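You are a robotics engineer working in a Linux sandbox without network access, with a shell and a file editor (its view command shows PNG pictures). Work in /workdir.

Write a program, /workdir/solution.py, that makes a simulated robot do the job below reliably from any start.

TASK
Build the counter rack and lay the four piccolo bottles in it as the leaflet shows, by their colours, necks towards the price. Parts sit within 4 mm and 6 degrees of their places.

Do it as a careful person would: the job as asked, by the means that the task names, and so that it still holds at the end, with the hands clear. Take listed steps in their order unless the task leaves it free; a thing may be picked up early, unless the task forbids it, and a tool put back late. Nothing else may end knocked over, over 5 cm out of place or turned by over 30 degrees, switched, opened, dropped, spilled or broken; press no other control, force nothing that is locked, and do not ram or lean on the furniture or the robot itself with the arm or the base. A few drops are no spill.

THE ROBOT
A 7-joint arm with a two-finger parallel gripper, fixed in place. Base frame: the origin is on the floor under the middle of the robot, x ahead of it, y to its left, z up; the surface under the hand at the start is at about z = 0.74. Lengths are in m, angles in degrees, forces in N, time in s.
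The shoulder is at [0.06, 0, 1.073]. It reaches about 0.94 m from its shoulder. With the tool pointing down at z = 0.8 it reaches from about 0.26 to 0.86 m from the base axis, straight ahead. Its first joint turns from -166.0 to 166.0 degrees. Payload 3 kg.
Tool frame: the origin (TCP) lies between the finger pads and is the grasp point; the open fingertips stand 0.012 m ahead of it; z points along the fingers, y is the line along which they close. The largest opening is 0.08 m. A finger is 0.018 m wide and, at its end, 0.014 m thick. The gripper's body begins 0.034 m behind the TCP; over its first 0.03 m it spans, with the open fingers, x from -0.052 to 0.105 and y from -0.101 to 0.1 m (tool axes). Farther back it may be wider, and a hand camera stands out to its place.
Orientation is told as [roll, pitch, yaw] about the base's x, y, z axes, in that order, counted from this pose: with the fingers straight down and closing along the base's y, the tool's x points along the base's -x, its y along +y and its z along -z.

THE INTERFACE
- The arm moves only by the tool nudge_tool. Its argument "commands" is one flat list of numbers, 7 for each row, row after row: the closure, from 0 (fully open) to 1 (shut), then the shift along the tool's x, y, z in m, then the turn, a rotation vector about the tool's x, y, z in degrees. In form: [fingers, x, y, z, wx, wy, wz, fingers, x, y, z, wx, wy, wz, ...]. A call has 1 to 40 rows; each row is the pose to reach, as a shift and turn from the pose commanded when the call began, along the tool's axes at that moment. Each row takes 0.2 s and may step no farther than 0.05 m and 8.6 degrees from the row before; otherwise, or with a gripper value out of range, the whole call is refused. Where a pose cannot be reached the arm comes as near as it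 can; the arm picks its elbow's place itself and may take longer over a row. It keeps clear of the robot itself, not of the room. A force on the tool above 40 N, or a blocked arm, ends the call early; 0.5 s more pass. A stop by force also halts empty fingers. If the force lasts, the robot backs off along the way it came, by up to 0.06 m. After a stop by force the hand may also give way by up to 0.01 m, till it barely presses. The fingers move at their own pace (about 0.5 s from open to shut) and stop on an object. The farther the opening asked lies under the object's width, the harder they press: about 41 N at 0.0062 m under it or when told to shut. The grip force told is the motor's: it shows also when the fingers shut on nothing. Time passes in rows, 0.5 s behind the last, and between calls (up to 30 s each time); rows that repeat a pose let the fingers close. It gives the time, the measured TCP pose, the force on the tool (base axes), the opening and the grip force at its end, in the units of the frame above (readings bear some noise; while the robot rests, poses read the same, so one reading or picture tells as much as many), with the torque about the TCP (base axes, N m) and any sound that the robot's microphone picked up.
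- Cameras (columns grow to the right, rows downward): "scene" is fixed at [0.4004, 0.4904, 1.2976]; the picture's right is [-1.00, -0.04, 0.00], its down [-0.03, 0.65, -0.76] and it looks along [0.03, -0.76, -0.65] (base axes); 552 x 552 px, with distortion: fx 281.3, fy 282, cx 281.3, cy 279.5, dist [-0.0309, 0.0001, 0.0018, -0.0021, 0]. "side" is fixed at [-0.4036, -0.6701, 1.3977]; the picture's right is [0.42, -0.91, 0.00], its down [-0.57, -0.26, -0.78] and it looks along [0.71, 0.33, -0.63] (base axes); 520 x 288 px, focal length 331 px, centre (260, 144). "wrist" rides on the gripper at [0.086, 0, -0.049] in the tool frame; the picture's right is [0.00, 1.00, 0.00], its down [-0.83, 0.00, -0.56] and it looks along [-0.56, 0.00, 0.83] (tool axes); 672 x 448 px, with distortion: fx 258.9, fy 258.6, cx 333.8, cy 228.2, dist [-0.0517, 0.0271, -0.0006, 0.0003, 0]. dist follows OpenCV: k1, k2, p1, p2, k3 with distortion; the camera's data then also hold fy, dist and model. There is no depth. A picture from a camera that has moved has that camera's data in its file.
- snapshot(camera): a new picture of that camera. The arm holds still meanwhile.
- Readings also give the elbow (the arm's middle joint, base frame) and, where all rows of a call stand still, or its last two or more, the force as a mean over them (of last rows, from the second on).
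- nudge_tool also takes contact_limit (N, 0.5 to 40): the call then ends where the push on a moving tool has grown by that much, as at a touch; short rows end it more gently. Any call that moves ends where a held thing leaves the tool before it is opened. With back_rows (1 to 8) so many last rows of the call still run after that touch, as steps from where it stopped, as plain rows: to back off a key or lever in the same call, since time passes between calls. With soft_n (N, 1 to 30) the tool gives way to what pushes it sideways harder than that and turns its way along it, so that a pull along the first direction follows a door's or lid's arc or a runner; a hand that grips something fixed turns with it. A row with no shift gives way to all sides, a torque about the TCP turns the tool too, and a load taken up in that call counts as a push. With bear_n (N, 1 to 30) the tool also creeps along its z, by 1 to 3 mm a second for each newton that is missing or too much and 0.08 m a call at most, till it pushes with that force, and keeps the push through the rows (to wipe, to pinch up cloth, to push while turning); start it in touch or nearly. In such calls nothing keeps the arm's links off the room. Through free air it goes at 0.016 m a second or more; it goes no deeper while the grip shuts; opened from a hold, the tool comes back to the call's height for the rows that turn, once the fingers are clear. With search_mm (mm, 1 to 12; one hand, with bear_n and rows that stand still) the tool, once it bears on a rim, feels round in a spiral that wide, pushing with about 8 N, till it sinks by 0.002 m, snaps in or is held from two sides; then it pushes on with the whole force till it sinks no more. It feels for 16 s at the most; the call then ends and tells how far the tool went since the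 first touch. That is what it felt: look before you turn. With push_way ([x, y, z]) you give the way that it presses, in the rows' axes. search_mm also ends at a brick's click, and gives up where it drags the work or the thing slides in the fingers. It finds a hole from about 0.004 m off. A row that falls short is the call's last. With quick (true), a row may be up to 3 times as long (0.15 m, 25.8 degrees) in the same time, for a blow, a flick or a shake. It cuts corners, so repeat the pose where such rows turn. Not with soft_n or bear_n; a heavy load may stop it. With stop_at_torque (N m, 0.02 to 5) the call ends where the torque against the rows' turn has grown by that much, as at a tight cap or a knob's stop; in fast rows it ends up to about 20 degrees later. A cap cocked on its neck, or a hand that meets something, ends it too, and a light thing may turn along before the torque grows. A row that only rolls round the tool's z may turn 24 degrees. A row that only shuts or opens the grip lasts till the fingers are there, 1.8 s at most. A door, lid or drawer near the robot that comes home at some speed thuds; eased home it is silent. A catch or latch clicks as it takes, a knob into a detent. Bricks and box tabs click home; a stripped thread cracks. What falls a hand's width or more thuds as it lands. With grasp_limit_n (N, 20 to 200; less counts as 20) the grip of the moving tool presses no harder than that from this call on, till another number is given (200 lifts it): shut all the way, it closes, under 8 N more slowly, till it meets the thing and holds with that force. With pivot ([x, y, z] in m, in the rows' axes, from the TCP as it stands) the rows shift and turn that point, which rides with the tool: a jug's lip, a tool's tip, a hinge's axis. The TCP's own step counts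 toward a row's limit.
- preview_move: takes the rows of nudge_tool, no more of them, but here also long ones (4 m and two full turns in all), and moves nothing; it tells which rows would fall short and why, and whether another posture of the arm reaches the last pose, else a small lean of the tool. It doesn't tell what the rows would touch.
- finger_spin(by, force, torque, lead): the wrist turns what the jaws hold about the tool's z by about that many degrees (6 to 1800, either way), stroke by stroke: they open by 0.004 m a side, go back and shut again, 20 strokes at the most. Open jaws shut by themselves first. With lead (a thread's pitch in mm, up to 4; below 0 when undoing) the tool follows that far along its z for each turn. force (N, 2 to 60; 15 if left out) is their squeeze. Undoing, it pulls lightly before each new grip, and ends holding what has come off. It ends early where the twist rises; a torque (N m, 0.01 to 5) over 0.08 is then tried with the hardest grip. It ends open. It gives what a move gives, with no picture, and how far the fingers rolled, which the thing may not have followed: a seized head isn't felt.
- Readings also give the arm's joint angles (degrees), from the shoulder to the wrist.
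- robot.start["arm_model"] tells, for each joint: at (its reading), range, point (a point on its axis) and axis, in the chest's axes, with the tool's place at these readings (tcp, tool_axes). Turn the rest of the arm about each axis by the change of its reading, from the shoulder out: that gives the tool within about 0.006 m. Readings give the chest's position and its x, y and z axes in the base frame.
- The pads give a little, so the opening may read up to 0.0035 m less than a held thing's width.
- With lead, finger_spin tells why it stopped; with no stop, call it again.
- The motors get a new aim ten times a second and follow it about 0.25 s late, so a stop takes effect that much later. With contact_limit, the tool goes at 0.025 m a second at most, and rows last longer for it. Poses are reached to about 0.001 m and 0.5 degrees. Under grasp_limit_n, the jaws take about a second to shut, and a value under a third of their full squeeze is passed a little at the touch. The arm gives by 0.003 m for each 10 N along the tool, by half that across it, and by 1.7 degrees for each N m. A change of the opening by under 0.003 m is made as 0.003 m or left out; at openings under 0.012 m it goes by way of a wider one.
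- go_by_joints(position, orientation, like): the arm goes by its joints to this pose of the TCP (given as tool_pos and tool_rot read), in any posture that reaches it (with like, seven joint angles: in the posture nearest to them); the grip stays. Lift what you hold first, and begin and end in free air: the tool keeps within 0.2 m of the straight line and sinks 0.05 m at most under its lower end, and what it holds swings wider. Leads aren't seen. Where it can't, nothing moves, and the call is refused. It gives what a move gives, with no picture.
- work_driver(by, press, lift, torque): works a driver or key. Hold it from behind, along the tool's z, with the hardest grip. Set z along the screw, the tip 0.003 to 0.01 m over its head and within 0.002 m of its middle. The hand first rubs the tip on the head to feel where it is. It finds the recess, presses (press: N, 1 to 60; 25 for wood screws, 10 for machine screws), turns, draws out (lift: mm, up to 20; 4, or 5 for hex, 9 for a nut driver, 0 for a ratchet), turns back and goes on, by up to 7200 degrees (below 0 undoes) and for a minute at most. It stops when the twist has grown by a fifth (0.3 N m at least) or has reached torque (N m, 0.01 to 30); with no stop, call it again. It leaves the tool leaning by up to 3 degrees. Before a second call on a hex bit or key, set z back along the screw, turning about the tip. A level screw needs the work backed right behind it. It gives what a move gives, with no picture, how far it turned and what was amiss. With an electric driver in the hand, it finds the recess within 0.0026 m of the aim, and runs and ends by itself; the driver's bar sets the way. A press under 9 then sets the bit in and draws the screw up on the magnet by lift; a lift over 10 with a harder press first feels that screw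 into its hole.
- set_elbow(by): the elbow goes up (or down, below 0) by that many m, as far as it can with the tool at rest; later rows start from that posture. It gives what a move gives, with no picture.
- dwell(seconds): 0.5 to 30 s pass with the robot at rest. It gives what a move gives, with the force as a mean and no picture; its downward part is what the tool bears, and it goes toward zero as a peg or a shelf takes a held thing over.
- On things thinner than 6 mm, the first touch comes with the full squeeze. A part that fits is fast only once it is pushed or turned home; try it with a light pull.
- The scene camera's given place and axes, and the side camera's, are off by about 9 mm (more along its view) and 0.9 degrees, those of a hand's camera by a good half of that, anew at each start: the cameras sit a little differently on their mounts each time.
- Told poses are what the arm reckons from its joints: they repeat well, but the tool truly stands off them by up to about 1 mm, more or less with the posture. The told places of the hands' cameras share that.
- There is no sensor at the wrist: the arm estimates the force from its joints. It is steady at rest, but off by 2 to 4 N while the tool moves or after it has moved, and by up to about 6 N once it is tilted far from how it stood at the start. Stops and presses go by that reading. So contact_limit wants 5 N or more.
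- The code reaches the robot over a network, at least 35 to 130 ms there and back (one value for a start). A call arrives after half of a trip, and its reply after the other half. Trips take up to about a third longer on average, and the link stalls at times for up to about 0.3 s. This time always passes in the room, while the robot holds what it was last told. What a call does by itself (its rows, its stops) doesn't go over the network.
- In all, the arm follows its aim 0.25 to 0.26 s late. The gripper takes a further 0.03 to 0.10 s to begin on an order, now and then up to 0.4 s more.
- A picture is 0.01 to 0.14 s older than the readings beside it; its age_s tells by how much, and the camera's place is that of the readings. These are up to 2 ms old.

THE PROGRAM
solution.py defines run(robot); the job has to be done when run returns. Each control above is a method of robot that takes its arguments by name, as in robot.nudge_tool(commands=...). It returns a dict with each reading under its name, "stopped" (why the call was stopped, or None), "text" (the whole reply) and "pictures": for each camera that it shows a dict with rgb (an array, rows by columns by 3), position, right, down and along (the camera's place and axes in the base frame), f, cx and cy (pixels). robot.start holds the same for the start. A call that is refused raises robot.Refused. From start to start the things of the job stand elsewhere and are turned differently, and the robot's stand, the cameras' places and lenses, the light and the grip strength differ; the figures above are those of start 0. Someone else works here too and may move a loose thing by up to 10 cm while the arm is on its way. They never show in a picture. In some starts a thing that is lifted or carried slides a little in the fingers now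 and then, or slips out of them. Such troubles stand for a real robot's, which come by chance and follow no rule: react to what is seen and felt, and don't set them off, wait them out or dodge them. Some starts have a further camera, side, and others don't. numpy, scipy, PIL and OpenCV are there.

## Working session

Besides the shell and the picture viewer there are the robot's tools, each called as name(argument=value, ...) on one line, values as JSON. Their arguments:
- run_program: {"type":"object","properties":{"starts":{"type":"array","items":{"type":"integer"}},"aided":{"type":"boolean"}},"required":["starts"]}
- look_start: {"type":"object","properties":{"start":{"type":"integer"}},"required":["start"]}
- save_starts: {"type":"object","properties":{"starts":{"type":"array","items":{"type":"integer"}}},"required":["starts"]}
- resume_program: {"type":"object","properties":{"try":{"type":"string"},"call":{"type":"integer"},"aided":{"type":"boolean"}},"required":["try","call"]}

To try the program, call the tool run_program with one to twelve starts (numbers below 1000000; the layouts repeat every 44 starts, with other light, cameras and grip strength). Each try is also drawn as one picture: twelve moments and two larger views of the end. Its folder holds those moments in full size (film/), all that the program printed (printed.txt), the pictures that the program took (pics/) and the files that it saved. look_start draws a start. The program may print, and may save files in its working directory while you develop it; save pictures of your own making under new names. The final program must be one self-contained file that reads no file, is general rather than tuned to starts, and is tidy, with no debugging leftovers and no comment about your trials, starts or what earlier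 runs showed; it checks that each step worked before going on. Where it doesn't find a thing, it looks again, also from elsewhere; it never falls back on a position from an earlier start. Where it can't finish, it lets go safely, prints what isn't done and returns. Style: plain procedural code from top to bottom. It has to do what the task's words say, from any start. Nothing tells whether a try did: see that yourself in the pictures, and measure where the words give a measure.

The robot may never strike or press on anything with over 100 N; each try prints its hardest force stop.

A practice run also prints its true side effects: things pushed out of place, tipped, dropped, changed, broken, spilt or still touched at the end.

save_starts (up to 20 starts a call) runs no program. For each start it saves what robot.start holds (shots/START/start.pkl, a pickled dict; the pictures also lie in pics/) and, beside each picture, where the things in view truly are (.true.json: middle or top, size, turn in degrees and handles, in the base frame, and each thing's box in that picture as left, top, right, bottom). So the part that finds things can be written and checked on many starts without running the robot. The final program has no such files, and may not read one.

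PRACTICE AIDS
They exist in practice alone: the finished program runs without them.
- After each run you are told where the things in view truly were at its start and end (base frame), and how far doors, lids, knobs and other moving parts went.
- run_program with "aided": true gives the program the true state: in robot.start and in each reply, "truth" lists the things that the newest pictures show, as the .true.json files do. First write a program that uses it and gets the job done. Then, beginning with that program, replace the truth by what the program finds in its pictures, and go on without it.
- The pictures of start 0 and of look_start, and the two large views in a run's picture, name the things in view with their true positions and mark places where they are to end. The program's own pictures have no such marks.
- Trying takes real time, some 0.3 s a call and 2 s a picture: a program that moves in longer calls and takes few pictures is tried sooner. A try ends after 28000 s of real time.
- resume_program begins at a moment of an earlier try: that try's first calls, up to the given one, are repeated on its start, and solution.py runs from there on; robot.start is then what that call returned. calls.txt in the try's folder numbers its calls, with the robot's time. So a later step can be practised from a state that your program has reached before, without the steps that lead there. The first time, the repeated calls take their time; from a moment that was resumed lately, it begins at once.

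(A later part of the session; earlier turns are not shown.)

```bash
cd /workdir; cat src/a_models.py src/b_vision.py src/b_vz_hunt.py
```

```text
"""Builds the counter rack and lays the four piccolo bottles in it, as the leaflet shows.

Every part has a small solid model.  The hand camera is calibrated on the plinth, and the models are fitted to the
edges in its pictures: before each grasp, while a part is held, and after it is let go.
Lengths are in m and angles in degrees; a pose is a 4 x 4 matrix in the base frame.
"""
from itertools import islice, product
from types import SimpleNamespace

import cv2
import numpy as np
from scipy.optimize import least_squares
from scipy.spatial import KDTree
from scipy.spatial.transform import Rotation

TABLE = 0.74
UP = np.array([0.0, 0.0, 1.0])
FINGERS_DOWN = np.diag([-1.0, 1.0, -1.0, 1.0])

# What is known of the robot and the table; run() sets it up.
state = SimpleNamespace()


# ---------------------------------------------------------------- poses

def make_pose(position=(0, 0, 0), roll=0.0, pitch=0.0, yaw=0.0):
    pose = np.eye(4)
    pose[:3, :3] = Rotation.from_euler("xyz", [roll, pitch, yaw], degrees=True).as_matrix()
    pose[:3, 3] = position
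    return pose


def shifted(pose, shift):
    return make_pose(shift) @ pose


def stepped(pose, step):
    """The pose after a small shift and turn (rotation vector) along its own axes."""
    change = make_pose(step[:3])
    change[:3, :3] = Rotation.from_rotvec(step[3:], degrees=True).as_matrix()
    return pose @ change


def step_between(start, end):
    change = np.linalg.inv(start) @ end
    return np.r_[change[:3, 3], Rotation.from_matrix(change[:3, :3]).as_rotvec(degrees=True)]


def apply(pose, points):
    return np.asarray(points) @ pose[:3, :3].T + pose[:3, 3]


def unit(vectors):
    return vectors / np.maximum(np.linalg.norm(vectors, axis=-1, keepdims=True), 1e-12)


def heading(vector):
    return np.degrees(np.arctan2(vector[1], vector[0]))


def level(angle):
    return np.array([np.cos(np.radians(angle)), np.sin(np.radians(angle)), 0.0 * angle])


def wrap(angle):
    return (angle + 180) % 360 - 180


def angle_between(a, b):
    return np.degrees(np.arccos(np.clip(unit(a) @ unit(b), -1, 1)))


# ---------------------------------------------------------------- models of the parts (drawn in mm)

def loft(loops, marked=(), blank=()):
    """The solid through a row of polygons: its faces, and points on its edges with the normals on either side.

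    Loops in `marked` are borders between colours; the bands after the loops in `blank` show no clear outline.
    """
    loops = np.array(loops, float) / 1000
    ahead = np.roll(loops, -1, 1)
    faces = np.stack([loops[:-1], ahead[:-1], ahead[1:], loops[1:]], 2)
    normals = unit(np.cross(faces[:, :, 2] - faces[:, :, 0], faces[:, :, 3] - faces[:, :, 1]))
    edges = []
    for i, k in np.ndindex(normals.shape[:2]):
        sides = [(loops[i, k], loops[i + 1, k], normals[i, k - 1], False, i not in blank)]
        if i > 0:
            sides.append((loops[i, k], ahead[i, k], normals[i - 1, k], i in marked, True))
        for a, b, other, border, clear in sides:
            length = np.linalg.norm(b - a)
            count = max(1, round(length / 0.003))
            crease = border or other @ normals[i, k] < 0.85
            for j in range(count if length > 1e-5 else 0):
                edges.append(np.r_[a + (b - a) * (j + 0.5) / count, (b - a) / count, normals[i, k], other, crease, clear])
    return faces.reshape(-1, 4, 3), np.array(edges)


def turned(profile, at=(0, 0, 0), **marks):
    """A solid of revolution about z, from (height, radius) pairs."""
    angles = np.arange(28) * 2 * np.pi / 28
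    return loft([np.c_[r * np.cos(angles), r * np.sin(angles), np.full(28, z)] + at for z, r in profile], **marks)


def bar(profile, width, at=(0, 0, 0)):
    """A solid along x that stands on z = 0, from (x, height) pairs."""
    profile = [(profile[0][0], 0), *profile, (profile[-1][0], 0)]
    half = width / 2
    return loft([np.add([(x, -half, 0), (x, half, 0), (x, half, z), (x, -half, z)], at) for x, z in profile])


def cradle(profile, at=(0, 0, 0)):
    """A rail with two notches and an eye at each end."""
    eye = [(0, 10), (0, 13), (22, 13), (22, 7.5), (19.8, 5.3), (2.2, 5.3), (0, 7.5), (0, 10)]
    body = bar([(-x, z) for x, z in profile[::-1]] + profile, 18, at)
    return [body] + [turned(eye, np.add(at, (x, 0, 0))) for x in (-100, 100)]


def moved(solid, pose):
    faces, edges = solid
    vectors = edges[:, 3:12] @ np.kron(np.eye(3), pose[:3, :3].T)
    return apply(pose, faces), np.c_[apply(pose, edges[:, :3]), vectors, edges[:, 12:]]


def model(*solids, colour=None, probes=()):
    """A part made of solids, which shows its colour at the probe points."""
    faces, edges = (np.concatenate(part) for part in zip(*solids))
    return SimpleNamespace(solid=(faces, edges), faces=faces, points=edges[:, :3], spans=edges[:, 3:6],
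                           left=edges[:, 6:9], right=edges[:, 9:12], crease=edges[:, 12] > 0, clear=edges[:, 13] > 0,
                           colour=colour, probes=np.array(probes) / 1000)


DARK, GREEN, PINK = 8, 9, 10  # the colour layers of feature_maps
LOW_RAIL = [(12, 26), (34.5, 12), (45.5, 12), (68, 26), (72, 26), (81, 21), (91, 21)]
TALL_RAIL = [(23.5, 38), (35, 26), (45, 26), (56.5, 38), (60.5, 38), (80, 21), (91, 21)]
BOTTLE = turned([(-98, 0), (-98, 23), (-95, 26), (-77, 26), (-20, 26), (-3, 26), (10, 23.5), (26, 17.5), (39, 13),
                 (78, 13), (80, 14.5), (94, 14.5), (98, 11.5), (98, 0)], marked=[7], blank=[3])
BOTTLE_PROBES = [(0, 0, z) for z in (-94, -90, -86, -10, 5, 20, 45, 70, 86, 92)]
POST = turned([(-43, 0), (-43, 3.2), (-40.5, 4.8), (-30, 4.8), (-30, 8.5), (-28.5, 10), (28.5, 10), (30, 8.5), (30, 4.8),
               (40.5, 4.8), (43, 3.2), (43, 0)])
PLINTH = [bar([(-122, 16), (122, 16)], 154), *cradle(LOW_RAIL, (0, 57, 16)), *cradle(TALL_RAIL, (0, -57, 16))]
MODELS = {
    "rack": model(*PLINTH),
    "post": model(POST, colour=DARK, probes=[(0, 0, z) for z in (-24, -12, 0, 12, 24)]),
    "low rail": model(*cradle(LOW_RAIL)),
    "tall rail": model(*cradle(TALL_RAIL)),
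    "green bottle": model(BOTTLE, colour=GREEN, probes=BOTTLE_PROBES),
    "pink bottle": model(BOTTLE, colour=PINK, probes=BOTTLE_PROBES),
}
HOLDER = turned([(12, 14), (28, 14), (28, 6)])[1][:, :3]
FINGER = model(loft([[(-x, y0, z), (x, y0, z), (x, y1, z), (-x, y1, z)] for z, x, y0, y1 in
                     [(-50, 0, 10, 38), (-50, 13, 10, 38), (-30, 13, 10, 36),
                      (-10, 11, -1, 17), (13, 10, -1, 14), (13, 0, -1, 14)]]))


# ---------------------------------------------------------------- pictures

# Small shifts and turns, in units of a pose's spread, over which a fit searches.
SCATTER = np.r_[np.zeros((1, 6)), np.random.default_rng(0).normal(size=(1500, 6))]


def told_pose(picture):
    pose = make_pose(picture["position"])
    pose[:3, :3] = Rotation.from_matrix(np.array([picture["right"], picture["down"], picture["along"]]).T).as_matrix()
    return pose


def make_view(picture, hand, opening):
    """A picture of the hand camera, with the pose of the hand and the outline of its fingers."""
    rgb = np.asarray(picture["rgb"], np.float32)
    light = cv2.GaussianBlur((rgb * np.float32(225 / max(np.percentile(rgb[..., 0], 92), 90))) ** 2, (0, 0), 0.6) + 700
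    finger = FINGER.faces + [0, opening / 2, 0]
    return SimpleNamespace(told=hand @ state.lens, hand=hand, light=light, maps=None,
                           fingers=apply(hand, np.concatenate([finger, finger * [-1, -1, 1]])),
                           focal=np.array([picture["f"], picture.get("fy", picture["f"])]),
                           centre=np.array([picture["cx"], picture["cy"]]),
                           dist=np.array(picture.get("dist", np.zeros(5)), float))


def camera(view):
    return stepped(view.told, state.mount)


def project(view, points, pose=None):
    local = apply(np.linalg.inv(camera(view) if pose is None else pose), points)
    x, y = (np.clip(local[..., i] / np.maximum(local[..., 2], 1e-4), -2, 2) for i in (0, 1))
    k1, k2, p1, p2, k3 = view.dist
    r2 = x * x + y * y
    scale = 1 + r2 * (k1 + r2 * (k2 + r2 * k3))
    bent = [x * scale + 2 * p1 * x * y + p2 * (r2 + 2 * x * x), y * scale + 2 * p2 * x * y + p1 * (r2 + 2 * y * y)]
    return np.stack(bent, -1) * view.focal + view.centre


def on_plane(view, pixels, height):
    """Where the lines of sight through the pixels meet a level plane."""
    flat = cv2.undistortPoints(((pixels - view.centre) / view.focal).reshape(-1, 1, 2), np.eye(3), view.dist)[:, 0]
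    pose = camera(view)
    rays = np.c_[flat, np.ones(len(flat))] @ pose[:3, :3].T
    return pose[:3, 3] + rays * ((height - pose[2, 3]) / np.minimum(rays[:, 2], -1e-3))[:, None]


def in_picture(view, pixels):
    rows, columns = view.light.shape[:2]
    return np.all((pixels > 4) & (pixels < [columns - 5, rows - 16]), -1)


def sample(image, pixels):
    flat = pixels.reshape(-1, 2).astype(np.float32)
    padded = np.resize(flat, (len(flat) // 1024 + 1, 1024, 2))
    values = cv2.remap(image, padded, None, cv2.INTER_LINEAR, borderMode=cv2.BORDER_REPLICATE)
    return values.reshape(-1, *image.shape[2:])[:len(flat)].reshape(pixels.shape[:-1] + image.shape[2:])


def hidden(eye, points, faces):
    """Which of the points lie behind one of the faces."""
    corners = faces - eye
    normals = np.cross(corners[:, 2] - corners[:, 0], corners[:, 3] - corners[:, 1])
    offsets = np.sum(normals * corners[:, 0], 1)
    corners, normals, offsets = corners[offsets < 0], normals[offsets < 0], offsets[offsets < 0]
    rays = unit(points - eye)
    covered = np.ones((len(points), len(corners)), bool)
    for k in range(4):
        covered &= rays @ np.cross(corners[:, k], corners[:, k - 1]).T >= -1e-12
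    ray, face = np.nonzero(covered)
    depth = offsets[face] / np.minimum(np.sum(rays[ray] * normals[face], 1), -1e-15)
    return np.isin(np.arange(len(points)), ray[depth < np.linalg.norm(points - eye, axis=1)[ray] - 0.002])


def faces_of(things):
    return [apply(thing.pose, MODELS[thing.kind].faces) for thing in things]


def facing(shape, eye, chosen=slice(None)):
    """Which edge points of a shape lie on its outline or on a crease, as seen from a point in its own frame."""
    sight = eye - shape.points[chosen]
    left, right = np.sum(shape.left[chosen] * sight, 1) > 0, np.sum(shape.right[chosen] * sight, 1) > 0
    return shape.clear[chosen] & ((left != right) | (left & right & shape.crease[chosen]))


def outline(view, kind, pose, screens):
    """The edge points of a part that show in the picture, in its own frame, with their image normals and weights."""
    shape = MODELS[kind]
    eye = camera(view)[:3, 3]
    shown = np.flatnonzero(facing(shape, apply(np.linalg.inv(pose), eye)))
    points = apply(pose, shape.points[shown])
    pixels = project(view, points)
    spans = project(view, apply(pose, shape.points[shown] + shape.spans[shown])) - pixels
    keep = in_picture(view, pixels)
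    keep[keep] = ~hidden(eye, points[keep], np.concatenate([apply(pose, shape.faces), view.fingers, *screens]))
    weights = np.minimum(np.linalg.norm(spans[keep], axis=1) / 4, 1.5)
    return shape.points[shown[keep]], unit(spans[keep]) @ [[0, 1], [-1, 0]], weights


def edge_strength(view, pixels, normals, offsets):
    """How clear an edge crosses each normal at each offset, from 0 to 1."""
    along = normals @ [[0, 1], [-1, 0]]
    line = pixels[:, None] + offsets[:, None] * normals[:, None]
    strip = np.stack([sample(view.light, line + side * along[:, None]) for side in (-1.0, 0.0, 1.0)])
    middle = strip.mean(0)
    slope = np.gradient(middle, offsets, axis=1)
    across = np.linalg.norm(slope / middle, axis=-1) / 2
    lengthwise = np.linalg.norm((strip[2] - strip[0]) / middle, axis=-1) / 4
    return np.linalg.norm(slope, axis=-1), across / (across + 0.03 + 1.5 * lengthwise)


def measure_edges(view, kind, frame, within, screens, reach):
    """For a part that lies `within` a frame: its outline, how that moves with the frame, and the edges found near it."""
    points, normals, weights = outline(view, kind, frame @ within, screens)
    pixels = project(view, apply(frame @ within, points))
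    motion = [np.sum((project(view, apply(stepped(frame, nudge) @ within, points)) - pixels) * normals, 1) / nudge.sum()
              for nudge in np.diag([1e-4] * 3 + [0.05] * 3)]
    offsets = np.arange(-reach, reach + 0.1, 0.5)
    slope, strength = edge_strength(view, pixels, normals, offsets)
    before, middle, after = slope[:, :-2], slope[:, 1:-1], slope[:, 2:]
    places = offsets[1:-1] + 0.25 * (before - after) / np.minimum(before - 2 * middle + after, -1e-9)
    peaks = np.where((middle > before) & (middle >= after), strength[:, 1:-1], 0)
    return points, pixels, normals, weights, np.array(motion).T, places, peaks


def fit(views, kind, pose, doubt, screens=(), axes=np.eye(4), search=True):
    """Fits a part to the edges near a pose.  `doubt` is that pose's spread along and about the given axes.

    The result has the better pose, the share of the outline that the pictures bear out, and the matched edges.
    """
    start = frame = shifted(axes, pose[:3, 3] - axes[:3, 3])
    within, doubt = np.linalg.inv(start) @ pose, np.asarray(doubt, float)
    for reach, widths in [(16, (2.0, 1.4)), (8, (1.4, 1.0)), (4, (1.0, 0.7)), (4, (0.7, 0.6))][0 if search else 1:]:
        edges = [measure_edges(view, kind, frame, within, screens, reach) for view in views]
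        points, pixels, normals, weights, motion, places, peaks = map(np.concatenate, zip(*edges))
        if weights.sum() < 8:
            return SimpleNamespace(kind=kind, pose=pose, support=0.0, extent=0.0, stray=False)
        taken, step = step_between(start, frame), np.zeros(6)
        if search and reach > 4:
            guesses = SCATTER * doubt * reach / 16
            blur = np.exp(-0.5 * (np.arange(-6, 7) * 0.5 / (reach / 12)) ** 2)
            padded = np.pad(peaks, ((0, 0), (7, 7)))
            spread = np.max([b * padded[:, i:i + peaks.shape[1] + 2] for i, b in enumerate(blur)], 0)
            cells = np.clip(np.rint((guesses @ motion.T + reach) * 2).astype(int), 0, spread.shape[1] - 1)
            scores = spread[np.arange(len(points)), cells] ** 2 @ weights / weights.sum()
            step = guesses[np.argmax(scores - 0.003 * np.sum(((taken + guesses) / doubt) ** 2, 1))]
        for width in np.repeat(widths, 3):
            misses = places - (motion @ step)[:, None]
            best = np.arange(len(points)), np.argmax(peaks ** 2 * np.exp(-0.5 * (misses / (1.5 * width)) ** 2), 1)
            trust = weights * peaks[best] ** 2 / (1 + (misses[best] / width) ** 2) ** 2
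            normal = motion.T * trust @ motion + np.diag(doubt ** -2.0)
            step = step + np.linalg.solve(normal, motion.T @ (trust * misses[best]) - (taken + step) / doubt ** 2)
        frame = stepped(frame, step)
    agreed = np.clip(peaks[best] / 0.55, 0, 1) ** 2 * np.exp(-0.5 * ((places[best] - motion @ step) / 0.8) ** 2)
    ways = weights[:, None] * (normals @ level(np.arange(0, 180, 15))[:2]) ** 4
    support = np.mean([agreed @ weights / weights.sum(), np.min(agreed @ ways / (ways.sum(0) + 1e-9))])
    return SimpleNamespace(kind=kind, pose=frame @ within, support=support, extent=weights.sum(), stray=False,
                           matches=(points, pixels + normals * places[best][:, None], normals, trust))


def best_fit(views, kind, poses, doubt, screens=(), axes=np.eye(4)):
    fits = [fit(views, kind, poses[0], doubt, screens, axes, search=False)]
    return max(fits + [fit(views, kind, pose, doubt, screens, axes) for pose in poses], key=lambda found: found.support)


def calibrate(views, fits):
    """Finds how the camera sits on its mount from fits of the plinth in several views; returns the plinth's pose."""
    guess = make_pose([*fits[0].pose[:2, 3], TABLE], yaw=heading(fits[0].pose[:, 0]))
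    doubt = np.array([0.02, 0.02, 0.001, 0.15, 0.15, 5, 0.008, 0.008, 0.012, 1, 1, 1])

    def misses(scaled):
        values = scaled * doubt
        rows = [scaled]
        for view, found in zip(views, fits):
            points, pixels, normals, trust = found.matches
            seen = project(view, apply(stepped(guess, values[:6]), points), stepped(view.told, values[6:]))
            rows.append(np.sum((seen - pixels) * normals, 1) * np.sqrt(trust / 4))
        return np.concatenate(rows)

    values = least_squares(misses, np.zeros(12)).x * doubt
    state.mount = values[6:]
    return stepped(guess, values[:6])


# ---------------------------------------------------------------- searching a picture for parts

CELL = 0.0025
TILE = 64


def feature_maps(view):
    """For each pixel: how well an edge fits each of eight directions, then how dark, green and pink it is."""
    tone = np.log(view.light) / 2
    across, down = (cv2.Sobel(tone, cv2.CV_32F, *order, scale=1 / 8) for order in ((1, 0), (0, 1)))
    total = np.sum(across ** 2 + down ** 2, -1) + 1e-9
    strength = np.sqrt(total) / (np.sqrt(total) + 0.05)
    maps = []
    for x, y, _ in map(level, np.arange(8) * 22.5):
        share = np.sum((across * np.float32(x) + down * np.float32(y)) ** 2, -1) / total
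        maps.append(cv2.GaussianBlur(cv2.dilate(share ** 5 * strength, np.ones((3, 3))), (0, 0), 1.0))
    maps = list(maps - 0.5 * np.mean(maps, 0))
    red, tint = np.sqrt(view.light[..., 0]), tone @ np.float32([1, -2, 1])
    tint -= np.percentile(tint[red >= np.percentile(red, 75)], 35)
    colours = [(120 - red) / 40, (-0.04 - tint) / 0.12, np.minimum((tint - 0.15) / 0.12, (red - 70) / 40)]
    return np.stack(maps + [cv2.morphologyEx(np.clip(c, 0, 1), cv2.MORPH_CLOSE, np.ones((7, 7))) for c in colours])


def read_maps(view, points):
    if view.maps is None:
        view.maps = feature_maps(view)
    pixels = project(view, points)
    columns, rows = np.moveaxis(np.rint(pixels).astype(int) * in_picture(view, pixels)[..., None], -1, 0)
    return view.maps[:, rows, columns] * in_picture(view, pixels)


def matches(view, kind, rest, yaws, middle):
    """Slides a part, lying as in `rest`, over a square of the table; returns (score, pose) where it matches best."""
    shape, margin = MODELS[kind], 72
    height = apply(rest, shape.points)[:, 2].mean()
    cells = (np.arange(TILE + 2 * margin) - margin - TILE // 2) * CELL
    ground = np.stack(np.broadcast_arrays(cells[:, None] + middle[0], cells + middle[1], height), -1)
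    windows = np.lib.stride_tricks.sliding_window_view(read_maps(view, ground), (TILE, TILE), (1, 2))
    bare = np.flatnonzero(~hidden(rest[:3, 3] + UP, apply(rest, shape.points), apply(rest, shape.faces)))

    def mean_at(channels, pixels):
        offsets = np.rint((on_plane(view, pixels, height)[:, :2] - middle[:2]) / CELL).astype(int) + margin
        return windows[(channels, *np.clip(offsets, 0, 2 * margin).T)].mean(0)

    poses, scores = [make_pose([*middle[:2], 0], yaw=yaw) @ rest for yaw in yaws], []
    for pose in poses:
        shown = bare[facing(shape, apply(np.linalg.inv(pose), view.told[:3, 3]))[bare]]
        pixels, ends = project(view, apply(pose, [shape.points[shown], shape.points[shown] + shape.spans[shown]]))
        channels = np.rint(heading((ends - pixels).T) / 22.5 + 4).astype(int) % 8
        lengths = np.linalg.norm(ends - pixels, axis=1)
        shares = np.cumsum(lengths / np.sqrt(np.bincount(channels, lengths)[channels] + 1))
        chosen = np.searchsorted(shares, np.linspace(0, shares[-1], 120))
        score = mean_at(channels[chosen], pixels[chosen])
        scores.append(score * mean_at(shape.colour, project(view, apply(pose, shape.probes))) if shape.colour else score)
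    best, turn = np.max(scores, 0), np.argmax(scores, 0)
    peaks = np.argwhere((best == cv2.dilate(best, np.ones((15, 15)))) & (best > 0.1))
    return [(best[i, j], shifted(poses[turn[i, j]], (cells[i + margin], cells[j + margin], 0))) for i, j in peaks]


def candidates(view, kind, rest, yaws):
    """The likeliest places of a part in a picture taken from above."""
    focus = on_plane(view, view.centre[None] - [0, 40], TABLE)[0]
    tiles = [focus + (np.array([i, j, 0]) - 1.5) * TILE * CELL for i, j in np.ndindex(4, 4)]
    return sorted((match for middle in tiles for match in matches(view, kind, rest, yaws, middle)), key=lambda m: -m[0])
```

```bash
cd /workdir; cat src/c_motion.py src/d_world.py
```

```text
# ---------------------------------------------------------------- moving the hand

SHOULDER = np.array([0.06, 0.0, 1.073])
OPEN = 0.08


def tool_pose(position, yaw, pitch=0.0, roll=0.0):
    return make_pose(position, roll, pitch, yaw) @ FINGERS_DOWN


def tool_angles(pose):
    return Rotation.from_matrix((pose @ FINGERS_DOWN)[:3, :3]).as_euler("xyz", degrees=True)


def backed(hand, distance):
    return hand @ make_pose(-UP * distance)


def azimuth(position):
    return heading(position - SHOULDER)


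def note(reply):
    state.reading = reply
    state.hand = make_pose(reply["tool_pos"], *reply["tool_rot"]) @ FINGERS_DOWN
    return reply


def path_to(goal, stride):
    """Poses on the straight way to a goal, turning the way round that the wrist allows."""
    start, first, last = state.hand[:3, 3], tool_angles(state.hand), tool_angles(goal)
    wound = azimuth(start) - state.reading["joint angles"][6]
    first[2] = wound + wrap(first[2] - wound)
    last[2] = first[2] + wrap(last[2] - first[2])
    twist = last[2] - azimuth(goal[:3, 3]) - 47
    if abs(twist) > 187:
        last[2] -= 360 * np.sign(twist)
    roll, pitch, yaw = abs(last - first)
    count = int(max(np.linalg.norm(goal[:3, 3] - start) / stride, np.hypot(roll + yaw, pitch) / 7.5)) + 1
    return [make_pose(start + (goal[:3, 3] - start) * share, *(first + (last - first) * share)) @ FINGERS_DOWN
            for share in np.arange(1, count + 1) / count]


def rows_for(poses):
    rows, turn = [], np.zeros(3)
    for pose in poses:
        step = step_between(state.hand, pose)
        turn = min(step[3:], step[3:] - 360 * unit(step[3:]), key=lambda way: np.linalg.norm(way - turn))
        rows += [1 - state.opening / OPEN, *step[:3], *turn]
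    return [float(value) for value in rows]


def is_at(goal, distance, angle):
    miss = step_between(state.hand, goal)
    return np.linalg.norm(miss[:3]) < distance and np.linalg.norm(miss[3:]) < angle


def move(goal, stride=0.04, exact=False, **limits):
    """Moves the hand straight to a pose and tells whether it got there."""
    misses = 0
    while misses < 3:
        poses = path_to(goal, stride)[:21]
        if note(state.robot.nudge_tool(commands=rows_for(poses + poses[-1:]), **limits))["stopped"]:
            return False
        if is_at(goal, *((0.0005, 0.25) if exact else (0.005, 1.5))):
            return True
        misses += len(poses) < 21 or not is_at(poses[-1], 0.02, 5)
    return is_at(goal, 0.002, 1)


def rise_to(height):
    """Lifts the hand straight, or else, where the arm is cramped or stretched, towards the middle of its reach."""
    for aside in 0, np.clip(0.55 - np.hypot(*state.hand[:2, 3]), -0.08, 0.08):
        place = state.hand[:3, 3]
        if place[2] > height - 0.005 or move(shifted(state.hand, UP * (height - place[2]) + aside * level(azimuth(place)))):
            return True
        if state.reading["stopped"]:
            break
    return False


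def mend_posture():
    """Brings the elbow back over the shoulder when the arm has wound itself up; with a load, only near a joint's limit."""
    first, second, third, _, fifth = np.abs(state.reading["joint angles"][:5])
    if max(first, third) < 155 and second < 92 if state.held else third < 55 and fifth < 135:
        return
    bearing = float(azimuth(state.hand[:3, 3]))
    rest = tool_pose(0.55 * level(bearing) + 1.15 * UP, bearing)
    rise_to(1.1)
    if np.hypot(*state.hand[:2, 3]) > 0.6:
        move(shifted(state.hand, rest[:3, 3] - state.hand[:3, 3]))
    try:
        note(state.robot.go_by_joints(position=rest[:3, 3].tolist(), orientation=[0, 0, bearing],
                                      like=[bearing, 0, 0, 100, 0, 80, 0]))
    except state.robot.Refused:
        note(state.robot.set_elbow(by=0.2))


def set_fingers(opening):
    state.opening = opening
    return note(state.robot.nudge_tool(commands=rows_for([state.hand] * 3)))["grip_width"]


def look():
    picture = state.robot.snapshot(camera="wrist")["pictures"]["wrist"]
    return make_view(picture, state.hand, state.reading["grip_width"])


def viewpoint(target, distance, yaw, pitch):
    """The pose of the hand from which the camera sees a point a little above the middle of its picture."""
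    pose = tool_pose((0, 0, 0), yaw, pitch)
    return shifted(pose, target - apply(pose @ state.lens, distance * unit(np.array([0, -0.2, 1]))))


def stretch(hand):
    """How far the wrist stands from the shoulder with the hand in a pose."""
    x, y, z = apply(np.linalg.inv(hand), SHOULDER)
    return np.hypot(np.hypot(x, y) - 0.088, z + 0.207)


def hand_corners(opening):
    tips = [(x, y, 0.012) for x in (-0.009, 0.009) for y in (-opening / 2 - 0.014, opening / 2 + 0.014)]
    return np.array(tips + [(x, y, -0.034) for x in (-0.052, 0.105) for y in (-0.101, 0.101)])


def clearance(hand, opening, points):
    """How far the fingers and the gripper's body stay from the points, on their way in along the tool's z."""
    x, y, z = apply(np.linalg.inv(hand), points).T
    fingers = np.max([abs(x) - 0.011, z - 0.012, abs(y) - opening / 2 - 0.015 - np.maximum(-0.008 - z, 0)], 0)
    body = np.max([abs(x - 0.0265) - 0.0785, z + 0.034, abs(y) - 0.101], 0)
    return np.minimum(fingers, body).min(initial=1.0)


def points_of(things):
    return np.concatenate([np.zeros((0, 3))] + [apply(thing.pose, MODELS[thing.kind].points) for thing in things])


def travel(goal, lowest=0.0, **arrival):
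    """Goes to a pose over everything that stands near the way, and tells whether it got there."""
    mend_posture()
    start, end = state.hand[:3, 3], goal[:3, 3]
    stops = [start, end]
    if abs(azimuth(end) - azimuth(start)) > 70:
        stops.insert(1, 0.5 * level((azimuth(end) + azimuth(start)) / 2))
    way = np.concatenate([np.linspace(a, b, 12) for a, b in zip(stops, stops[1:])])
    points = points_of(state.loose + ([state.rack] if state.rack else []))
    near = np.linalg.norm(points[:, None, :2] - way[:, :2], axis=2).min(1) < 0.17
    load = np.r_[hand_corners(OPEN), points_of([state.held] if state.held else [])]
    hanging = max(pose[2, 3] - apply(pose, load)[:, 2].min() for pose in path_to(goal, 1.0) + [state.hand])
    height = max(points[near, 2].max(initial=TABLE + 0.04) + hanging + (0.02 if state.held else 0.06), end[2], lowest)
    if not rise_to(height):
        return False
    if len(stops) > 2 and not move(tool_pose(stops[1] + UP * max(height, start[2]), heading(stops[1]))):
        return False
    if end[2] < height - 0.005 and not move(shifted(goal, UP * (height - end[2]))):
        if state.reading["stopped"] or np.linalg.norm(state.hand[:2, 3] - end[:2]) > 0.04:
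            return False
    return move(goal, **arrival)


# ---------------------------------------------------------------- where things are

# The leaflet's steps in their order, in the plinth's frame: its price is on the side towards -y.
STEPS = [
    ("green bottle", make_pose((-0.04, 0.004, 0.056), roll=90)),
    ("pink bottle", make_pose((0.04, 0.004, 0.056), roll=90)),
    *[("post", make_pose((x, y, 0.067))) for y in (0.057, -0.057) for x in (-0.1, 0.1)],
    ("low rail", make_pose((0, 0.057, 0.096))),
    ("tall rail", make_pose((0, -0.057, 0.096))),
    ("pink bottle", make_pose((-0.04, 0.004, 0.136), roll=90)),
    ("green bottle", make_pose((0.04, 0.004, 0.136), roll=90)),
]
# For each step, the later steps whose parts lie on top of its part.
COVERED_BY = [(6, 7), (6, 7), (6,), (6,), (7,), (7,), (8, 9), (8, 9), (), ()]

# How a part may lie, as (height over the table, roll, turn after which it looks the same); first as it is laid out.
RESTS = {
    "bottle": [(0.031, 90, 360), (0.06, 90, 360), (0.14, 90, 360)],
    "post": [(0.06, 0, 5), (0.016, 90, 180), (0.04, 90, 180), (0.085, 90, 180)],
    "rail": [(0.006, 0, 180), (0.018, 92, 360), (0.037, 180, 180), (0.096, 0, 180)],
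}
# The share of a part's outline that a picture bears out when it is in plain view.
CLEAR_MATCH = {"bottle": 0.46, "post": 0.57, "rail": 0.59, "rack": 0.55}
# How far a pose may be off before a fit, along and about x, y and z.
ROUGH = (0.006, 0.006, 0.006, 3, 3, 3)
FINE = (0.003, 0.003, 0.002, 1, 1, 2)


def family(kind):
    return kind.split()[-1]


def merit(found):
    """Above 0 where a fit is borne out as well as that of a part in plain view."""
    return found.support - CLEAR_MATCH[family(found.kind)]


def misfit(kind, pose, other):
    """The distance and the angle between two poses of a part, leaving out turns that do not change it."""
    angles = [angle_between(pose[:3, 2], other[:3, 2])]
    if kind == "post":
        angles = [min(angles[0], 180 - angles[0])]
    if family(kind) == "rail":
        angles.append(90 - abs(90 - angle_between(pose[:3, 0], other[:3, 0])))
    return np.linalg.norm(pose[:3, 3] - other[:3, 3]), max(angles)


def agrees(kind, pose, other, distance, angle):
    return np.all(np.less(misfit(kind, pose, other), (distance, angle)))


def rack_parts():
    """The parts that belong to the rack by now, its two fixed rails included."""
    fixed = [("low rail", make_pose((0, 0.057, 0.016))), ("tall rail", make_pose((0, -0.057, 0.016)))]
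    return [SimpleNamespace(kind=kind, pose=state.rack.pose @ pose) for kind, pose in fixed + list(state.placed.values())]


def update_rack_model():
    MODELS["rack"] = model(*PLINTH, *[moved(MODELS[kind].solid, pose) for kind, pose in state.placed.values()])


def screens_for(part=None):
    """The faces of everything known that may hide a part."""
    held = [SimpleNamespace(kind=state.held.kind, pose=state.hand @ state.held.pose)] if state.held else []
    return faces_of([thing for thing in [state.rack] + state.loose + held if thing and thing is not part])


def look_down_on(point, distance=0.42):
    """A picture from above; the hand stays within easy reach for it."""
    bearing = heading(point)
    target = level(bearing) * np.clip(np.hypot(*point[:2]), 0.4, 0.66) + UP * TABLE
    travel(viewpoint(target, distance, bearing, 20))
    return look()


def in_plain_view(view, part):
    """Whether most of a part lies inside the picture and is not hidden by the rack."""
    points = points_of([part])[::8]
    if in_picture(view, project(view, points)).mean() < 0.8:
        return False
    return part.kind == "rack" or hidden(camera(view)[:3, 3], points, *faces_of([state.rack])).mean() < 0.4


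def colours_of(view, part):
    """How much of each colour the picture shows at a part's probe points."""
    return read_maps(view, apply(part.pose, MODELS[part.kind].probes)).mean(1)


def shows_colour(view, part):
    return not MODELS[part.kind].colour or colours_of(view, part)[MODELS[part.kind].colour] > 0.55


def shows_other_colour(view, part):
    if family(part.kind) != "bottle":
        return False
    colours = colours_of(view, part)
    return colours[[GREEN, PINK]].max() > colours[MODELS[part.kind].colour] + 0.15


def sightings(view, kind, rest, count):
    """Fits of a part at its likeliest places in a picture."""
    height, roll, turn = rest
    found = []
    poses = (pose for _, pose in candidates(view, kind, make_pose(UP * (TABLE + height), roll), range(0, turn, 5)))
    for pose in islice((pose for pose in poses if in_plain_view(view, SimpleNamespace(kind=kind, pose=pose))), count):
        seen = fit([view], kind, pose, ROUGH)
        if seen.extent > 28 and in_plain_view(view, seen) and shows_colour(view, seen):
            found.append(seen)
    return found


def darkest_poses(place, views):
    """Poses of a post near a place, however it leans, in which it would cover dark pixels in all the pictures."""
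    ends = np.array([[place, place]])
    for spread in 0.022, 0.009, 0.005, 0.003:
        ends = np.resize(ends, (len(SCATTER), 2, 3)) + spread * SCATTER.reshape(-1, 2, 3)
        middles, axes = ends.mean(1), unit(ends[:, 1] - ends[:, 0])
        probes = middles[:, None] + axes[:, None] * np.linspace(-0.04, 0.04, 11)[:, None]
        darkness = np.min([read_maps(view, probes)[DARK] for view in views], 0).mean(1)
        ends = probes[np.argsort(-darkness)[:20]][:, [0, -1]]
    return [make_pose((a + b) / 2, 0, angle_between(UP, b - a), heading(b - a)) for a, b in ends[::4]]


def triangulate(found, view, views):
    """Fits a sighting to all pictures that show it, trying other depths and slopes; gives it if they bear it out."""
    eye, length = view.told[:3, 3], found.pose[:3, 0 if family(found.kind) == "rail" else 2]
    others = [other for other in views if np.linalg.norm(other.told[:3, 3] - eye) > 0.07 and in_plain_view(other, found)]
    others.sort(key=lambda other: abs(np.linalg.norm(other.told[:3, 3] - eye) - 0.25))
    if merit(found) < -0.2 or not others:
        return []
    sight, starts = unit(found.pose[:3, 3] - eye), []
    for depth, slope in product((0, -0.012, 0.012, -0.025, 0.025), (0, -10, 10, -20, 20)):
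        turn = found.pose[:3, :3].T @ unit(np.cross(sight, length)) * slope
        starts.append(stepped(shifted(found.pose, sight * depth), np.r_[0, 0, 0, turn]))
    if found.kind == "post":
        starts = starts[:15] + darkest_poses(found.pose[:3, 3], [view] + others[:3])
    found = best_fit([view, others[0]], found.kind, starts, ROUGH)
    found = best_fit([view] + others[:2], found.kind, [found.pose], ROUGH)
    found.stray = True
    return [found] if merit(found) > -0.105 and points_of([found])[:, 2].min() > TABLE - 0.006 else []


def find_rack(bearings):
    """Looks for the rack in one direction after another, and tells whether it was found."""
    for bearing in bearings:
        view = look_down_on(0.56 * level(bearing))
        seen = sightings(view, "rack", (0, 0, 360), 4)
        seen += [fit([view], "rack", found.pose @ make_pose(yaw=180), ROUGH) for found in seen]
        if seen and max(map(merit, seen)) > -0.05:
            state.rack = max(seen, key=merit)
            return True
    return False


def fit_plinth(view, pose):
    """Fits the plinth in a picture of a camera that may still be a centimetre or two off its told place."""
    found = best_fit([view], "rack", [pose], FINE)
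    starts = [shifted(pose, (x, y, 0)) for x, y in product((0, -0.014, 0.014), repeat=2)]
    return found if merit(found) > 0.05 else max(found, best_fit([view], "rack", starts, ROUGH), key=merit)


def calibrate_on_rack():
    """Looks at the plinth from several sides to learn its place, which way it faces, and how the camera is mounted."""
    middle, views = state.rack.pose[:3, 3] + 0.03 * UP, []
    for aside, turn, pitch in (0.12, 0, 18), (-0.12, 0, 12), (0, -70, 5), (0, 110, 20):
        travel(viewpoint(middle + aside * level(azimuth(middle) + 90), 0.27, azimuth(middle) + turn, pitch))
        views.append(look())
    ways = [[fit_plinth(view, state.rack.pose @ make_pose(yaw=turn)) for view in views] for turn in (0, 180)]
    fits = max(ways, key=lambda way: sum(map(merit, way)))
    for _ in range(3):
        good = [(view, found) for view, found in zip(views, fits) if merit(found) > -0.1]
        if len(good) < 2:
            return False
        state.rack.pose = calibrate(*zip(*good))
        fits = [fit_plinth(view, state.rack.pose) for view in views]
    return len(good) == len(views) and np.mean(list(map(merit, fits))) > 0


def locate_rack(view):
    """The rack's pose as a close picture shows it, or None if it does not stand where it did."""
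    found = best_fit([view], "rack", [state.rack.pose], (0.003, 0.003, 0.001, 0.3, 0.3, 1), screens_for(state.rack))
    if found.extent < 60:
        return state.rack.pose
    if merit(found) < -0.2:
        return None
    state.rack.pose = make_pose([*found.pose[:2, 3], TABLE], yaw=heading(found.pose[:, 0]))
    return found.pose


def find_rack_again():
    bearing = heading(state.rack.pose[:3, 3])
    return find_rack([bearing + turn for turn in (0, 15, -15)])


def locate(view, part):
    """Fits a known part in a close picture; a bottle is also tried shifted, as its label can pass for its end."""
    shifts = (0, -0.018, 0.018) if family(part.kind) == "bottle" else (0,)
    starts = [part.pose @ make_pose(UP * shift) for shift in shifts]
    return best_fit([view], part.kind, starts, (0.005, 0.005, 0.003, 1.5, 1.5, 3), screens_for(part))


def forget(part):
    state.loose = [other for other in state.loose if other is not part]


def overlaps(a, b, share=0.5):
    gaps = np.linalg.norm(points_of([a])[::16, None] - points_of([b])[::16], axis=2)
    return np.mean(gaps.min(1) < 0.008) > share


def clashes(a, b):
    """Whether two parts cannot both lie where they were seen."""
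    if family(a.kind) == family(b.kind) == "bottle":
        cores = [apply(part.pose, np.linspace(-0.08, 0, 9)[:, None] * UP) for part in (a, b)]
        return np.linalg.norm(cores[0][:, None] - cores[1], axis=2).min() < 0.035
    return overlaps(a, b)


def belief(found):
    doubts = sum(agrees(found.kind, found.pose, other.pose, 0.012, 8) for other in state.refuted)
    return merit(found) + 0.06 * (found.stray - doubts)


def settle(seen):
    """Takes the best sightings that leave each other room as the loose parts; returns the kinds still in doubt."""
    state.loose, missing = [], [kind for number, (kind, _) in enumerate(STEPS) if number not in state.placed]
    for found in sorted(seen, key=belief, reverse=True):
        if found.kind not in missing or belief(found) <= -0.1:
            continue
        if not any(clashes(found, other) for other in state.loose + rack_parts()):
            state.loose.append(found)
            missing.remove(found.kind)
    return set(missing + [found.kind for found in state.loose if belief(found) < 0])


def survey(first=None, aside=0):
    """Looks over the table, round a given point first, till every part that is still to be fitted has been found.

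    Parts are first sought as they are laid out, then, from three pictures on, as strays that lie in any other way.
    """
    bearing = heading(state.rack.pose[:3, 3]) + aside
    spots = [] if first is None else [apply(make_pose(yaw=turn), first) for turn in (0, 14, -14)]
    spots += [reach * level(bearing + turn) for reach, turn in
              ((0.6, 28), (0.6, -28), (0.6, 0), (0.7, -20), (0.7, 20), (0.5, 50), (0.4, 0), (0.5, -50))]
    views, seen, known, searched = [], [], list(state.loose), set()
    for spot in spots:
        views.append(look_down_on(spot))
        for part in [part for part in known if in_plain_view(views[-1], part)]:
            known = [other for other in known if other is not part]
            seen.append(best_fit(views[-1:], part.kind, [part.pose], FINE))
            seen[-1].stray = part.stray
        for stage, number in np.ndindex(5 if len(views) > 2 else 1, len(views)):
            for kind in settle(seen + known):
                if stage <= len(RESTS[family(kind)]) and (stage, number, kind) not in searched:
                    searched.add((stage, number, kind))
                    rest = RESTS[family(kind)][max(stage - 1, 0)]
                    for found in sightings(views[number], kind, rest, 9 if kind == "post" else 6):
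                        if stage == 0:
                            seen.append(found)
                        elif not any(overlaps(found, other) for other in state.loose if belief(other) > 0):
                            seen += triangulate(found, views[number], views)
        if not settle(seen + known) or len(views) > 4 and len(state.loose) + len(state.placed) == len(STEPS):
            return


def check_place(number, views):
    """Notes whether the part of a step sits in its place; one that lies beside its place is noted as loose."""
    kind, slot = STEPS[number]
    state.placed.pop(number, None)
    update_rack_model()
    state.loose = [part for part in state.loose if not agrees(kind, part.pose, state.rack.pose @ slot, 0.012, 10)]
    beside = []
    for view in views:
        found = locate(view, SimpleNamespace(kind=kind, pose=state.rack.pose @ slot))
        if merit(found) < -0.15 or found.extent < 25 or shows_other_colour(view, found):
            continue
        state.loose.append(found)
        rack = locate_rack(view)
        forget(found)
        if rack is not None and agrees(kind, found.pose, rack @ slot, 0.003, 4):
            state.placed[number] = kind, np.linalg.inv(rack) @ found.pose
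            update_rack_model()
            return True
        beside = [found]
    state.loose += beside
    return False


def next_steps():
    """The places that may be filled now: the first open one, or any open socket, the farthest first."""
    numbers = [number for number in range(len(STEPS)) if number not in state.placed]
    if not numbers or STEPS[numbers[0]][0] != "post":
        return numbers[:1]
    return sorted((number for number in numbers if STEPS[number][0] == "post"),
                  key=lambda number: -np.hypot(*(state.rack.pose @ STEPS[number][1])[:2, 3]))


def inspect_rack():
    """Looks at the rack from two sides and checks every part on it that the hand could still take off."""
    for _ in range(2):
        middle, views = state.rack.pose[:3, 3] + 0.08 * UP, []
        for aside in 0.07, -0.07:
            travel(viewpoint(middle + aside * level(azimuth(middle) + 90), 0.24, azimuth(middle), 12))
            views.append(look())
        if any(locate_rack(view) is not None for view in views):
            uncovered = [number for number in state.placed if not set(COVERED_BY[number]) & set(state.placed)]
            for number in uncovered + next_steps():
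                check_place(number, views)
            return True
        if not find_rack_again():
            break
    return False
```

```bash
cd /workdir; cat src/e_plan.py
```

```text
# ---------------------------------------------------------------- choosing a grasp

WIDTH = {"bottle": 0.052, "post": 0.02, "rail": 0.018}
# How much wider than the part the fingers open: as a rule, and where room is short.
SLACK = {"bottle": (0.009, 0.005), "post": (0.016, 0.008), "rail": (0.018, 0.009)}


def squared(part):
    """A part's pose; a round one is turned about its axis till its x is level."""
    if family(part.kind) == "rail":
        return part.pose
    axis, pose = part.pose[:3, 2], part.pose.copy()
    across = unit(np.cross(UP if abs(axis[2]) < 0.98 else level(azimuth(pose[:3, 3])), axis))
    pose[:3, :2] = np.c_[across, np.cross(axis, across)]
    return pose


def grip_on_round(along, spin, side, lean):
    """The hand across a round part: how far along its axis and round it, which way round, and leaning how much."""
    return make_pose(UP * along, yaw=spin) @ make_pose(roll=90) @ make_pose(yaw=side) @ make_pose(pitch=lean)


def grips(part):
    """The ways to hold a part for seating it, as (cost, pose of the hand in the part's frame, width between the pads)."""
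    width = WIDTH[family(part.kind)]
    if family(part.kind) == "rail":
        height = 0.017 if part.kind == "low rail" else 0.023
        return [(abs(along) * 40, tool_pose((along, 0, height), side, lean), width)
                for along, side, lean in product((0, -0.01, 0.01, -0.066, 0.066), (0, 180), (0, -15, 15))]
    if part.kind == "post":
        leans = (-90, -80, -70, -55, -45, -40, -32, -24, 24, 32, 40, 45, 55, 70, 80, 90)
        heights = (0.017, 0.009, 0.025, 0.03) if part.stray else (0.017,)
        return [(abs(height - 0.017) * 200, grip_on_round(-height * np.sign(lean * side), spin, side, lean), width)
                for height, spin, side, lean in product(heights, range(0, 360, 15), (-90, 90), leans)]
    ways = product((-0.02, -0.035, -0.008, -0.05), range(-24, 25, 8), (-90, 90), (0, -8, 8), (0, 0.006))
    return [(abs(along + 0.02) * 100 + shallow * 600, backed(grip_on_round(along, spin, side, lean), shallow), width)
            for along, spin, side, lean, shallow in ways]


def pinches():
    """Grips that need little room beside a lying post: across one end, or down on both pins and shut on its shoulders."""
    across = [(1, grip_on_round(along, spin, side, 0), 0.02 if abs(along) < 0.03 else 0.01)
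              for along, spin, side in product((-0.041, -0.024, 0.024, 0.041), (0, -15, 15), (-90, 90))]
    return across + [(abs(aside) * 200, grip_on_round(0, spin, side, 0) @ make_pose((aside, 0, -0.0145)), 0.06)
                     for aside, spin, side in product((0, -0.004, 0.004), range(-48, 49, 12), (0, 180))]


def likenesses(kind):
    """The turns that leave a part as it is, as (cost, turn); a bottle's label is best kept up."""
    if family(kind) == "rail":
        return [(0, make_pose(yaw=turn)) for turn in (0, 180)]
    if kind == "post":
        return [(0, make_pose(roll=flip, yaw=spin)) for flip in (0, 180) for spin in range(0, 360, 15)]
    return [(abs(spin) / 4, make_pose(yaw=spin)) for spin in range(-24, 25, 8)]


def effort(hand, opening, points, floor, brush=0.001):
    """How awkward a pose of the hand is; infinite where it is out of reach or more than brushes the points."""
    place, lean = hand[:3, 3], angle_between(hand[:3, 2], -UP)
    outwards = -hand[:3, 2] @ level(azimuth(place))
    if lean > 70 or outwards > 0.45 or stretch(hand) > 0.713 or apply(hand, hand_corners(opening))[:, 2].min() < floor:
        return np.inf
    room = clearance(hand, opening, points)
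    twist = wrap(tool_angles(hand)[2] - azimuth(place) - 47) + 47
    cost = lean / 10 + abs(twist - 10) / 90 + max(abs(twist - 47) - 155, 0) / 10
    cost += max(stretch(hand) - 0.695, 0) * 150 + max(0.22 - stretch(backed(hand, 0.075)), 0) * 300
    return cost + max(0.008 - room, 0) * 400 + max(-room, 0) * 3000 if room > -brush else np.inf


def cheapest_first(options):
    return sorted((option for option in options if option.cost < np.inf), key=lambda option: option.cost)


def points_near(place, but=None):
    points = np.r_[points_of([thing for thing in [state.rack] + state.loose if thing is not but]), state.holders]
    return points[np.linalg.norm(points - place, axis=1) < 0.22][::3]


def seatings(number, in_hand, points=None):
    """The ways to seat a held part, cheapest first, as (cost, the part's pose in the plinth's frame)."""
    kind, slot = STEPS[number]
    points = points_near((state.rack.pose @ slot)[:3, 3]) if points is None else points
    opening, options = WIDTH[family(kind)] + SLACK[family(kind)][0], []
    for cost, turn in likenesses(kind):
        hand = state.rack.pose @ slot @ turn @ np.linalg.inv(in_hand)
        options.append((cost + effort(hand, opening, points, TABLE + 0.03), slot @ turn))
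    return sorted((option for option in options if option[0] < np.inf), key=lambda option: option[0])


def overhang(hand, part):
    """How far the hand reaches beyond a stray part behind the rack, where the leaflet may stand, leaning back."""
    frame = make_pose(state.rack.pose[:3, 3], yaw=heading(state.rack.pose[:3, 3]))
    out, aside, up = apply(np.linalg.inv(frame) @ hand, hand_corners(0.03)).T
    free = max(apply(np.linalg.inv(frame), part.pose[:3, 3])[0] + 0.015, 0.15)
    return np.max((out - 0.36 * up - free) * (abs(aside) < 0.35), initial=0) * part.stray


def grasps(part, ways, brush):
    """Those of the grips that can take a part where it lies, cheapest first.

    Every grasp that failed there makes the next one ask for more room and prefer another way.
    """
    pose, points = squared(part), points_near(part.pose[:3, 3], part)
    floor = min(points_of([part])[:, 2].min(), TABLE + 0.016) + 0.002
    failed = [hand for hand in state.failed if np.linalg.norm(hand[:3, 3] - pose[:3, 3]) < 0.045]
    options = []
    for cost, grip, width in ways:
        hand = pose @ grip
        rise = max(floor + 0.0005 - apply(hand, hand_corners(0.03))[:, 2].min(), 0)
        if hand[2, 2] < -0.5 and rise < 0.008:
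            hand = shifted(hand, UP * rise)
            cost += 300 * overhang(hand, part) + sum(1 + 3 * np.allclose(hand, other, atol=0.02) for other in failed)
            for rank, slack in enumerate(SLACK[family(part.kind)]):
                total = cost + rank + effort(hand, width + slack, points, floor, brush - 0.0015 * len(failed))
                options.append(SimpleNamespace(cost=total, part=part, in_hand=np.linalg.inv(hand) @ pose,
                                               width=width, opening=width + slack))
    return cheapest_first(options)


def urgency(part):
    """Strays come first, above all those by the rack, which every further part would hem in."""
    return part.stray * (40 if np.linalg.norm(part.pose[:3, 3] - state.rack.pose[:3, 3]) < 0.22 else 5)


def plans(parts, numbers, brush):
    """The ways to bring one of the parts to one of the places, cheapest first."""
    found = []
    for rank, number in enumerate(numbers):
        seated = SimpleNamespace(kind=STEPS[number][0], pose=state.rack.pose @ STEPS[number][1])
        for part in parts:
            if any(overlaps(seated, other, 0.02) for other in state.loose if other is not part):
                continue
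            points, known = points_near(seated.pose[:3, 3], part), {}
            carrying = 2 * rank - urgency(part) + 10 * np.linalg.norm(part.pose[:3, 3] - seated.pose[:3, 3])
            for plan in grasps(part, grips(part), brush)[:160]:
                key = tuple(np.round(plan.in_hand[:3, 2:], 2).flat)
                if key not in known:
                    known[key] = seatings(number, plan.in_hand, points)
                if known[key]:
                    plan.cost += carrying + known[key][0][0]
                    plan.number = number
                    found.append(plan)
    return cheapest_first(found)


def parkings(post, brush):
    """The ways to lay a fallen post in a notch of a loose rail, where it cannot roll and has room, cheapest first."""
    rails = [part for part in state.loose if family(part.kind) == "rail" and part.pose[2, 2] > 0.98]
    ways, options = grasps(post, pinches(), brush)[:30], []
    for rail, along in product(rails if ways else [], (-0.04, 0.04)):
        notch = make_pose((along, 0, 0.022 if rail.kind == "low rail" else 0.036))
        seats = [notch @ make_pose(roll=90, yaw=turn) @ make_pose(yaw=spin)
                 for turn, spin in product((0, 180), (0, -12, 12, -25, 25))]
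        parked = SimpleNamespace(kind="post", pose=rail.pose @ seats[0], stray=True)
        onward, points = grasps(parked, grips(parked), 0.001), points_near(parked.pose[:3, 3], post)
        for way, seat in product(ways if onward else [], seats):
            hand = rail.pose @ seat @ np.linalg.inv(way.in_hand)
            cost = way.cost + effort(hand, way.opening, points, TABLE + 0.01) + onward[0].cost + 19 - urgency(post)
            options.append(SimpleNamespace(**{**vars(way), "cost": cost}, number=None, rail=rail, seat=seat))
    return cheapest_first(options)


def drags(bottle):
    """The ways to draw a hemmed-in bottle by its neck to where there is more room, best first."""
    pose, points, own = squared(bottle), points_near(bottle.pose[:3, 3], bottle), points_of([bottle])[::8]
    others, floor, options = KDTree(np.r_[points, [UP * 2]]), own[:, 2].min() + 0.002, []
    body, from_rack = MODELS[bottle.kind].points[::8, 2] < 0, pose[:3, 3] - state.rack.pose[:3, 3]
    for aside, ahead in product((0, -0.03, 0.03, -0.055, 0.055), (0, 0.04, 0.09, 0.13, -0.04)):
        shift = (pose[:3, 0] * aside + pose[:3, 2] * ahead) * [1, 1, 0]
        gaps = np.array([others.query(own + shift * share + 0.006 * UP)[0] for share in np.linspace(0, 1, 7)])
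        gain = min(gaps[-1, body].min(), 0.025) - gaps[0, body].min()
        outwards = np.linalg.norm(from_rack + shift) - np.linalg.norm(from_rack)
        if gain < 0.004 or gaps.min() < min(gaps[0].min() - 0.001, 0.004):
            continue
        for along, spin, side in product((0.052, 0.066), (0, -16, 16), (-90, 90)):
            hand = pose @ grip_on_round(along, spin, side, 0)
            cost = effort(hand, 0.035, points, floor) + effort(shifted(hand, shift), 0.035, points, floor)
            cost += 20 * np.linalg.norm(shift) + 40 * max(outwards, 0) - 500 * gain
            options.append(SimpleNamespace(cost=cost, part=bottle, shift=shift, in_hand=np.linalg.inv(hand) @ pose))
    return cheapest_first(options)


def tipped(pose, pivot, way, angle):
    """A pose tipped about a point, towards a level direction."""
    return shifted(stepped(np.eye(4), np.r_[0, 0, 0, np.cross(UP, way) * angle]) @ shifted(pose, -pivot), pivot)


def tippings(rail):
    """The ways to pinch a fallen rail slantwise, draw it back for room and tip it towards its base, cheapest first."""
    own, points = points_of([rail]), points_near(rail.pose[:3, 3], rail)
    section, floor = own[abs(MODELS[rail.kind].points[:, 0]) < 0.012], own[:, 2].min()
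    across, others, options = unit(np.cross(UP, rail.pose[:3, 0])), KDTree(np.r_[points, [UP * 2]]), []
    for way, side, slant, turn, back in product((across, -across), (-90, 90), (20, 12), (53, 48, 43, 38), (0, 0.02, 0.04)):
        if way @ rail.pose[:3, 2] > 0.3 or back and others.query(own - way * back)[0].min() < 0.008:
            continue
        width = np.ptp(section @ way)
        pivot = (rail.pose[:3, 3] + way * np.max((section - rail.pose[:3, 3]) @ way)) * [1, 1, 0] + UP * floor
        tip = pivot - way * width + UP * (section[:, 2].max() - floor - 0.0155)
        hand = tipped(tool_pose(tip + 0.53 * width * way + 0.012 * UP, heading(way) + side), tip, way, -slant)
        end = shifted(tipped(hand, pivot, way, turn), -way * back)
        cost = sum(effort(pose, width + 0.005, points, floor - 0.002) for pose in (hand, end))
        cost += 100 * back - turn - slant / 4
        options.append(SimpleNamespace(cost=cost, part=rail, way=way, turn=turn, back=back, width=width,
                                       pivot=apply(np.linalg.inv(hand), pivot), in_hand=np.linalg.inv(hand) @ rail.pose))
    return cheapest_first(options)
```

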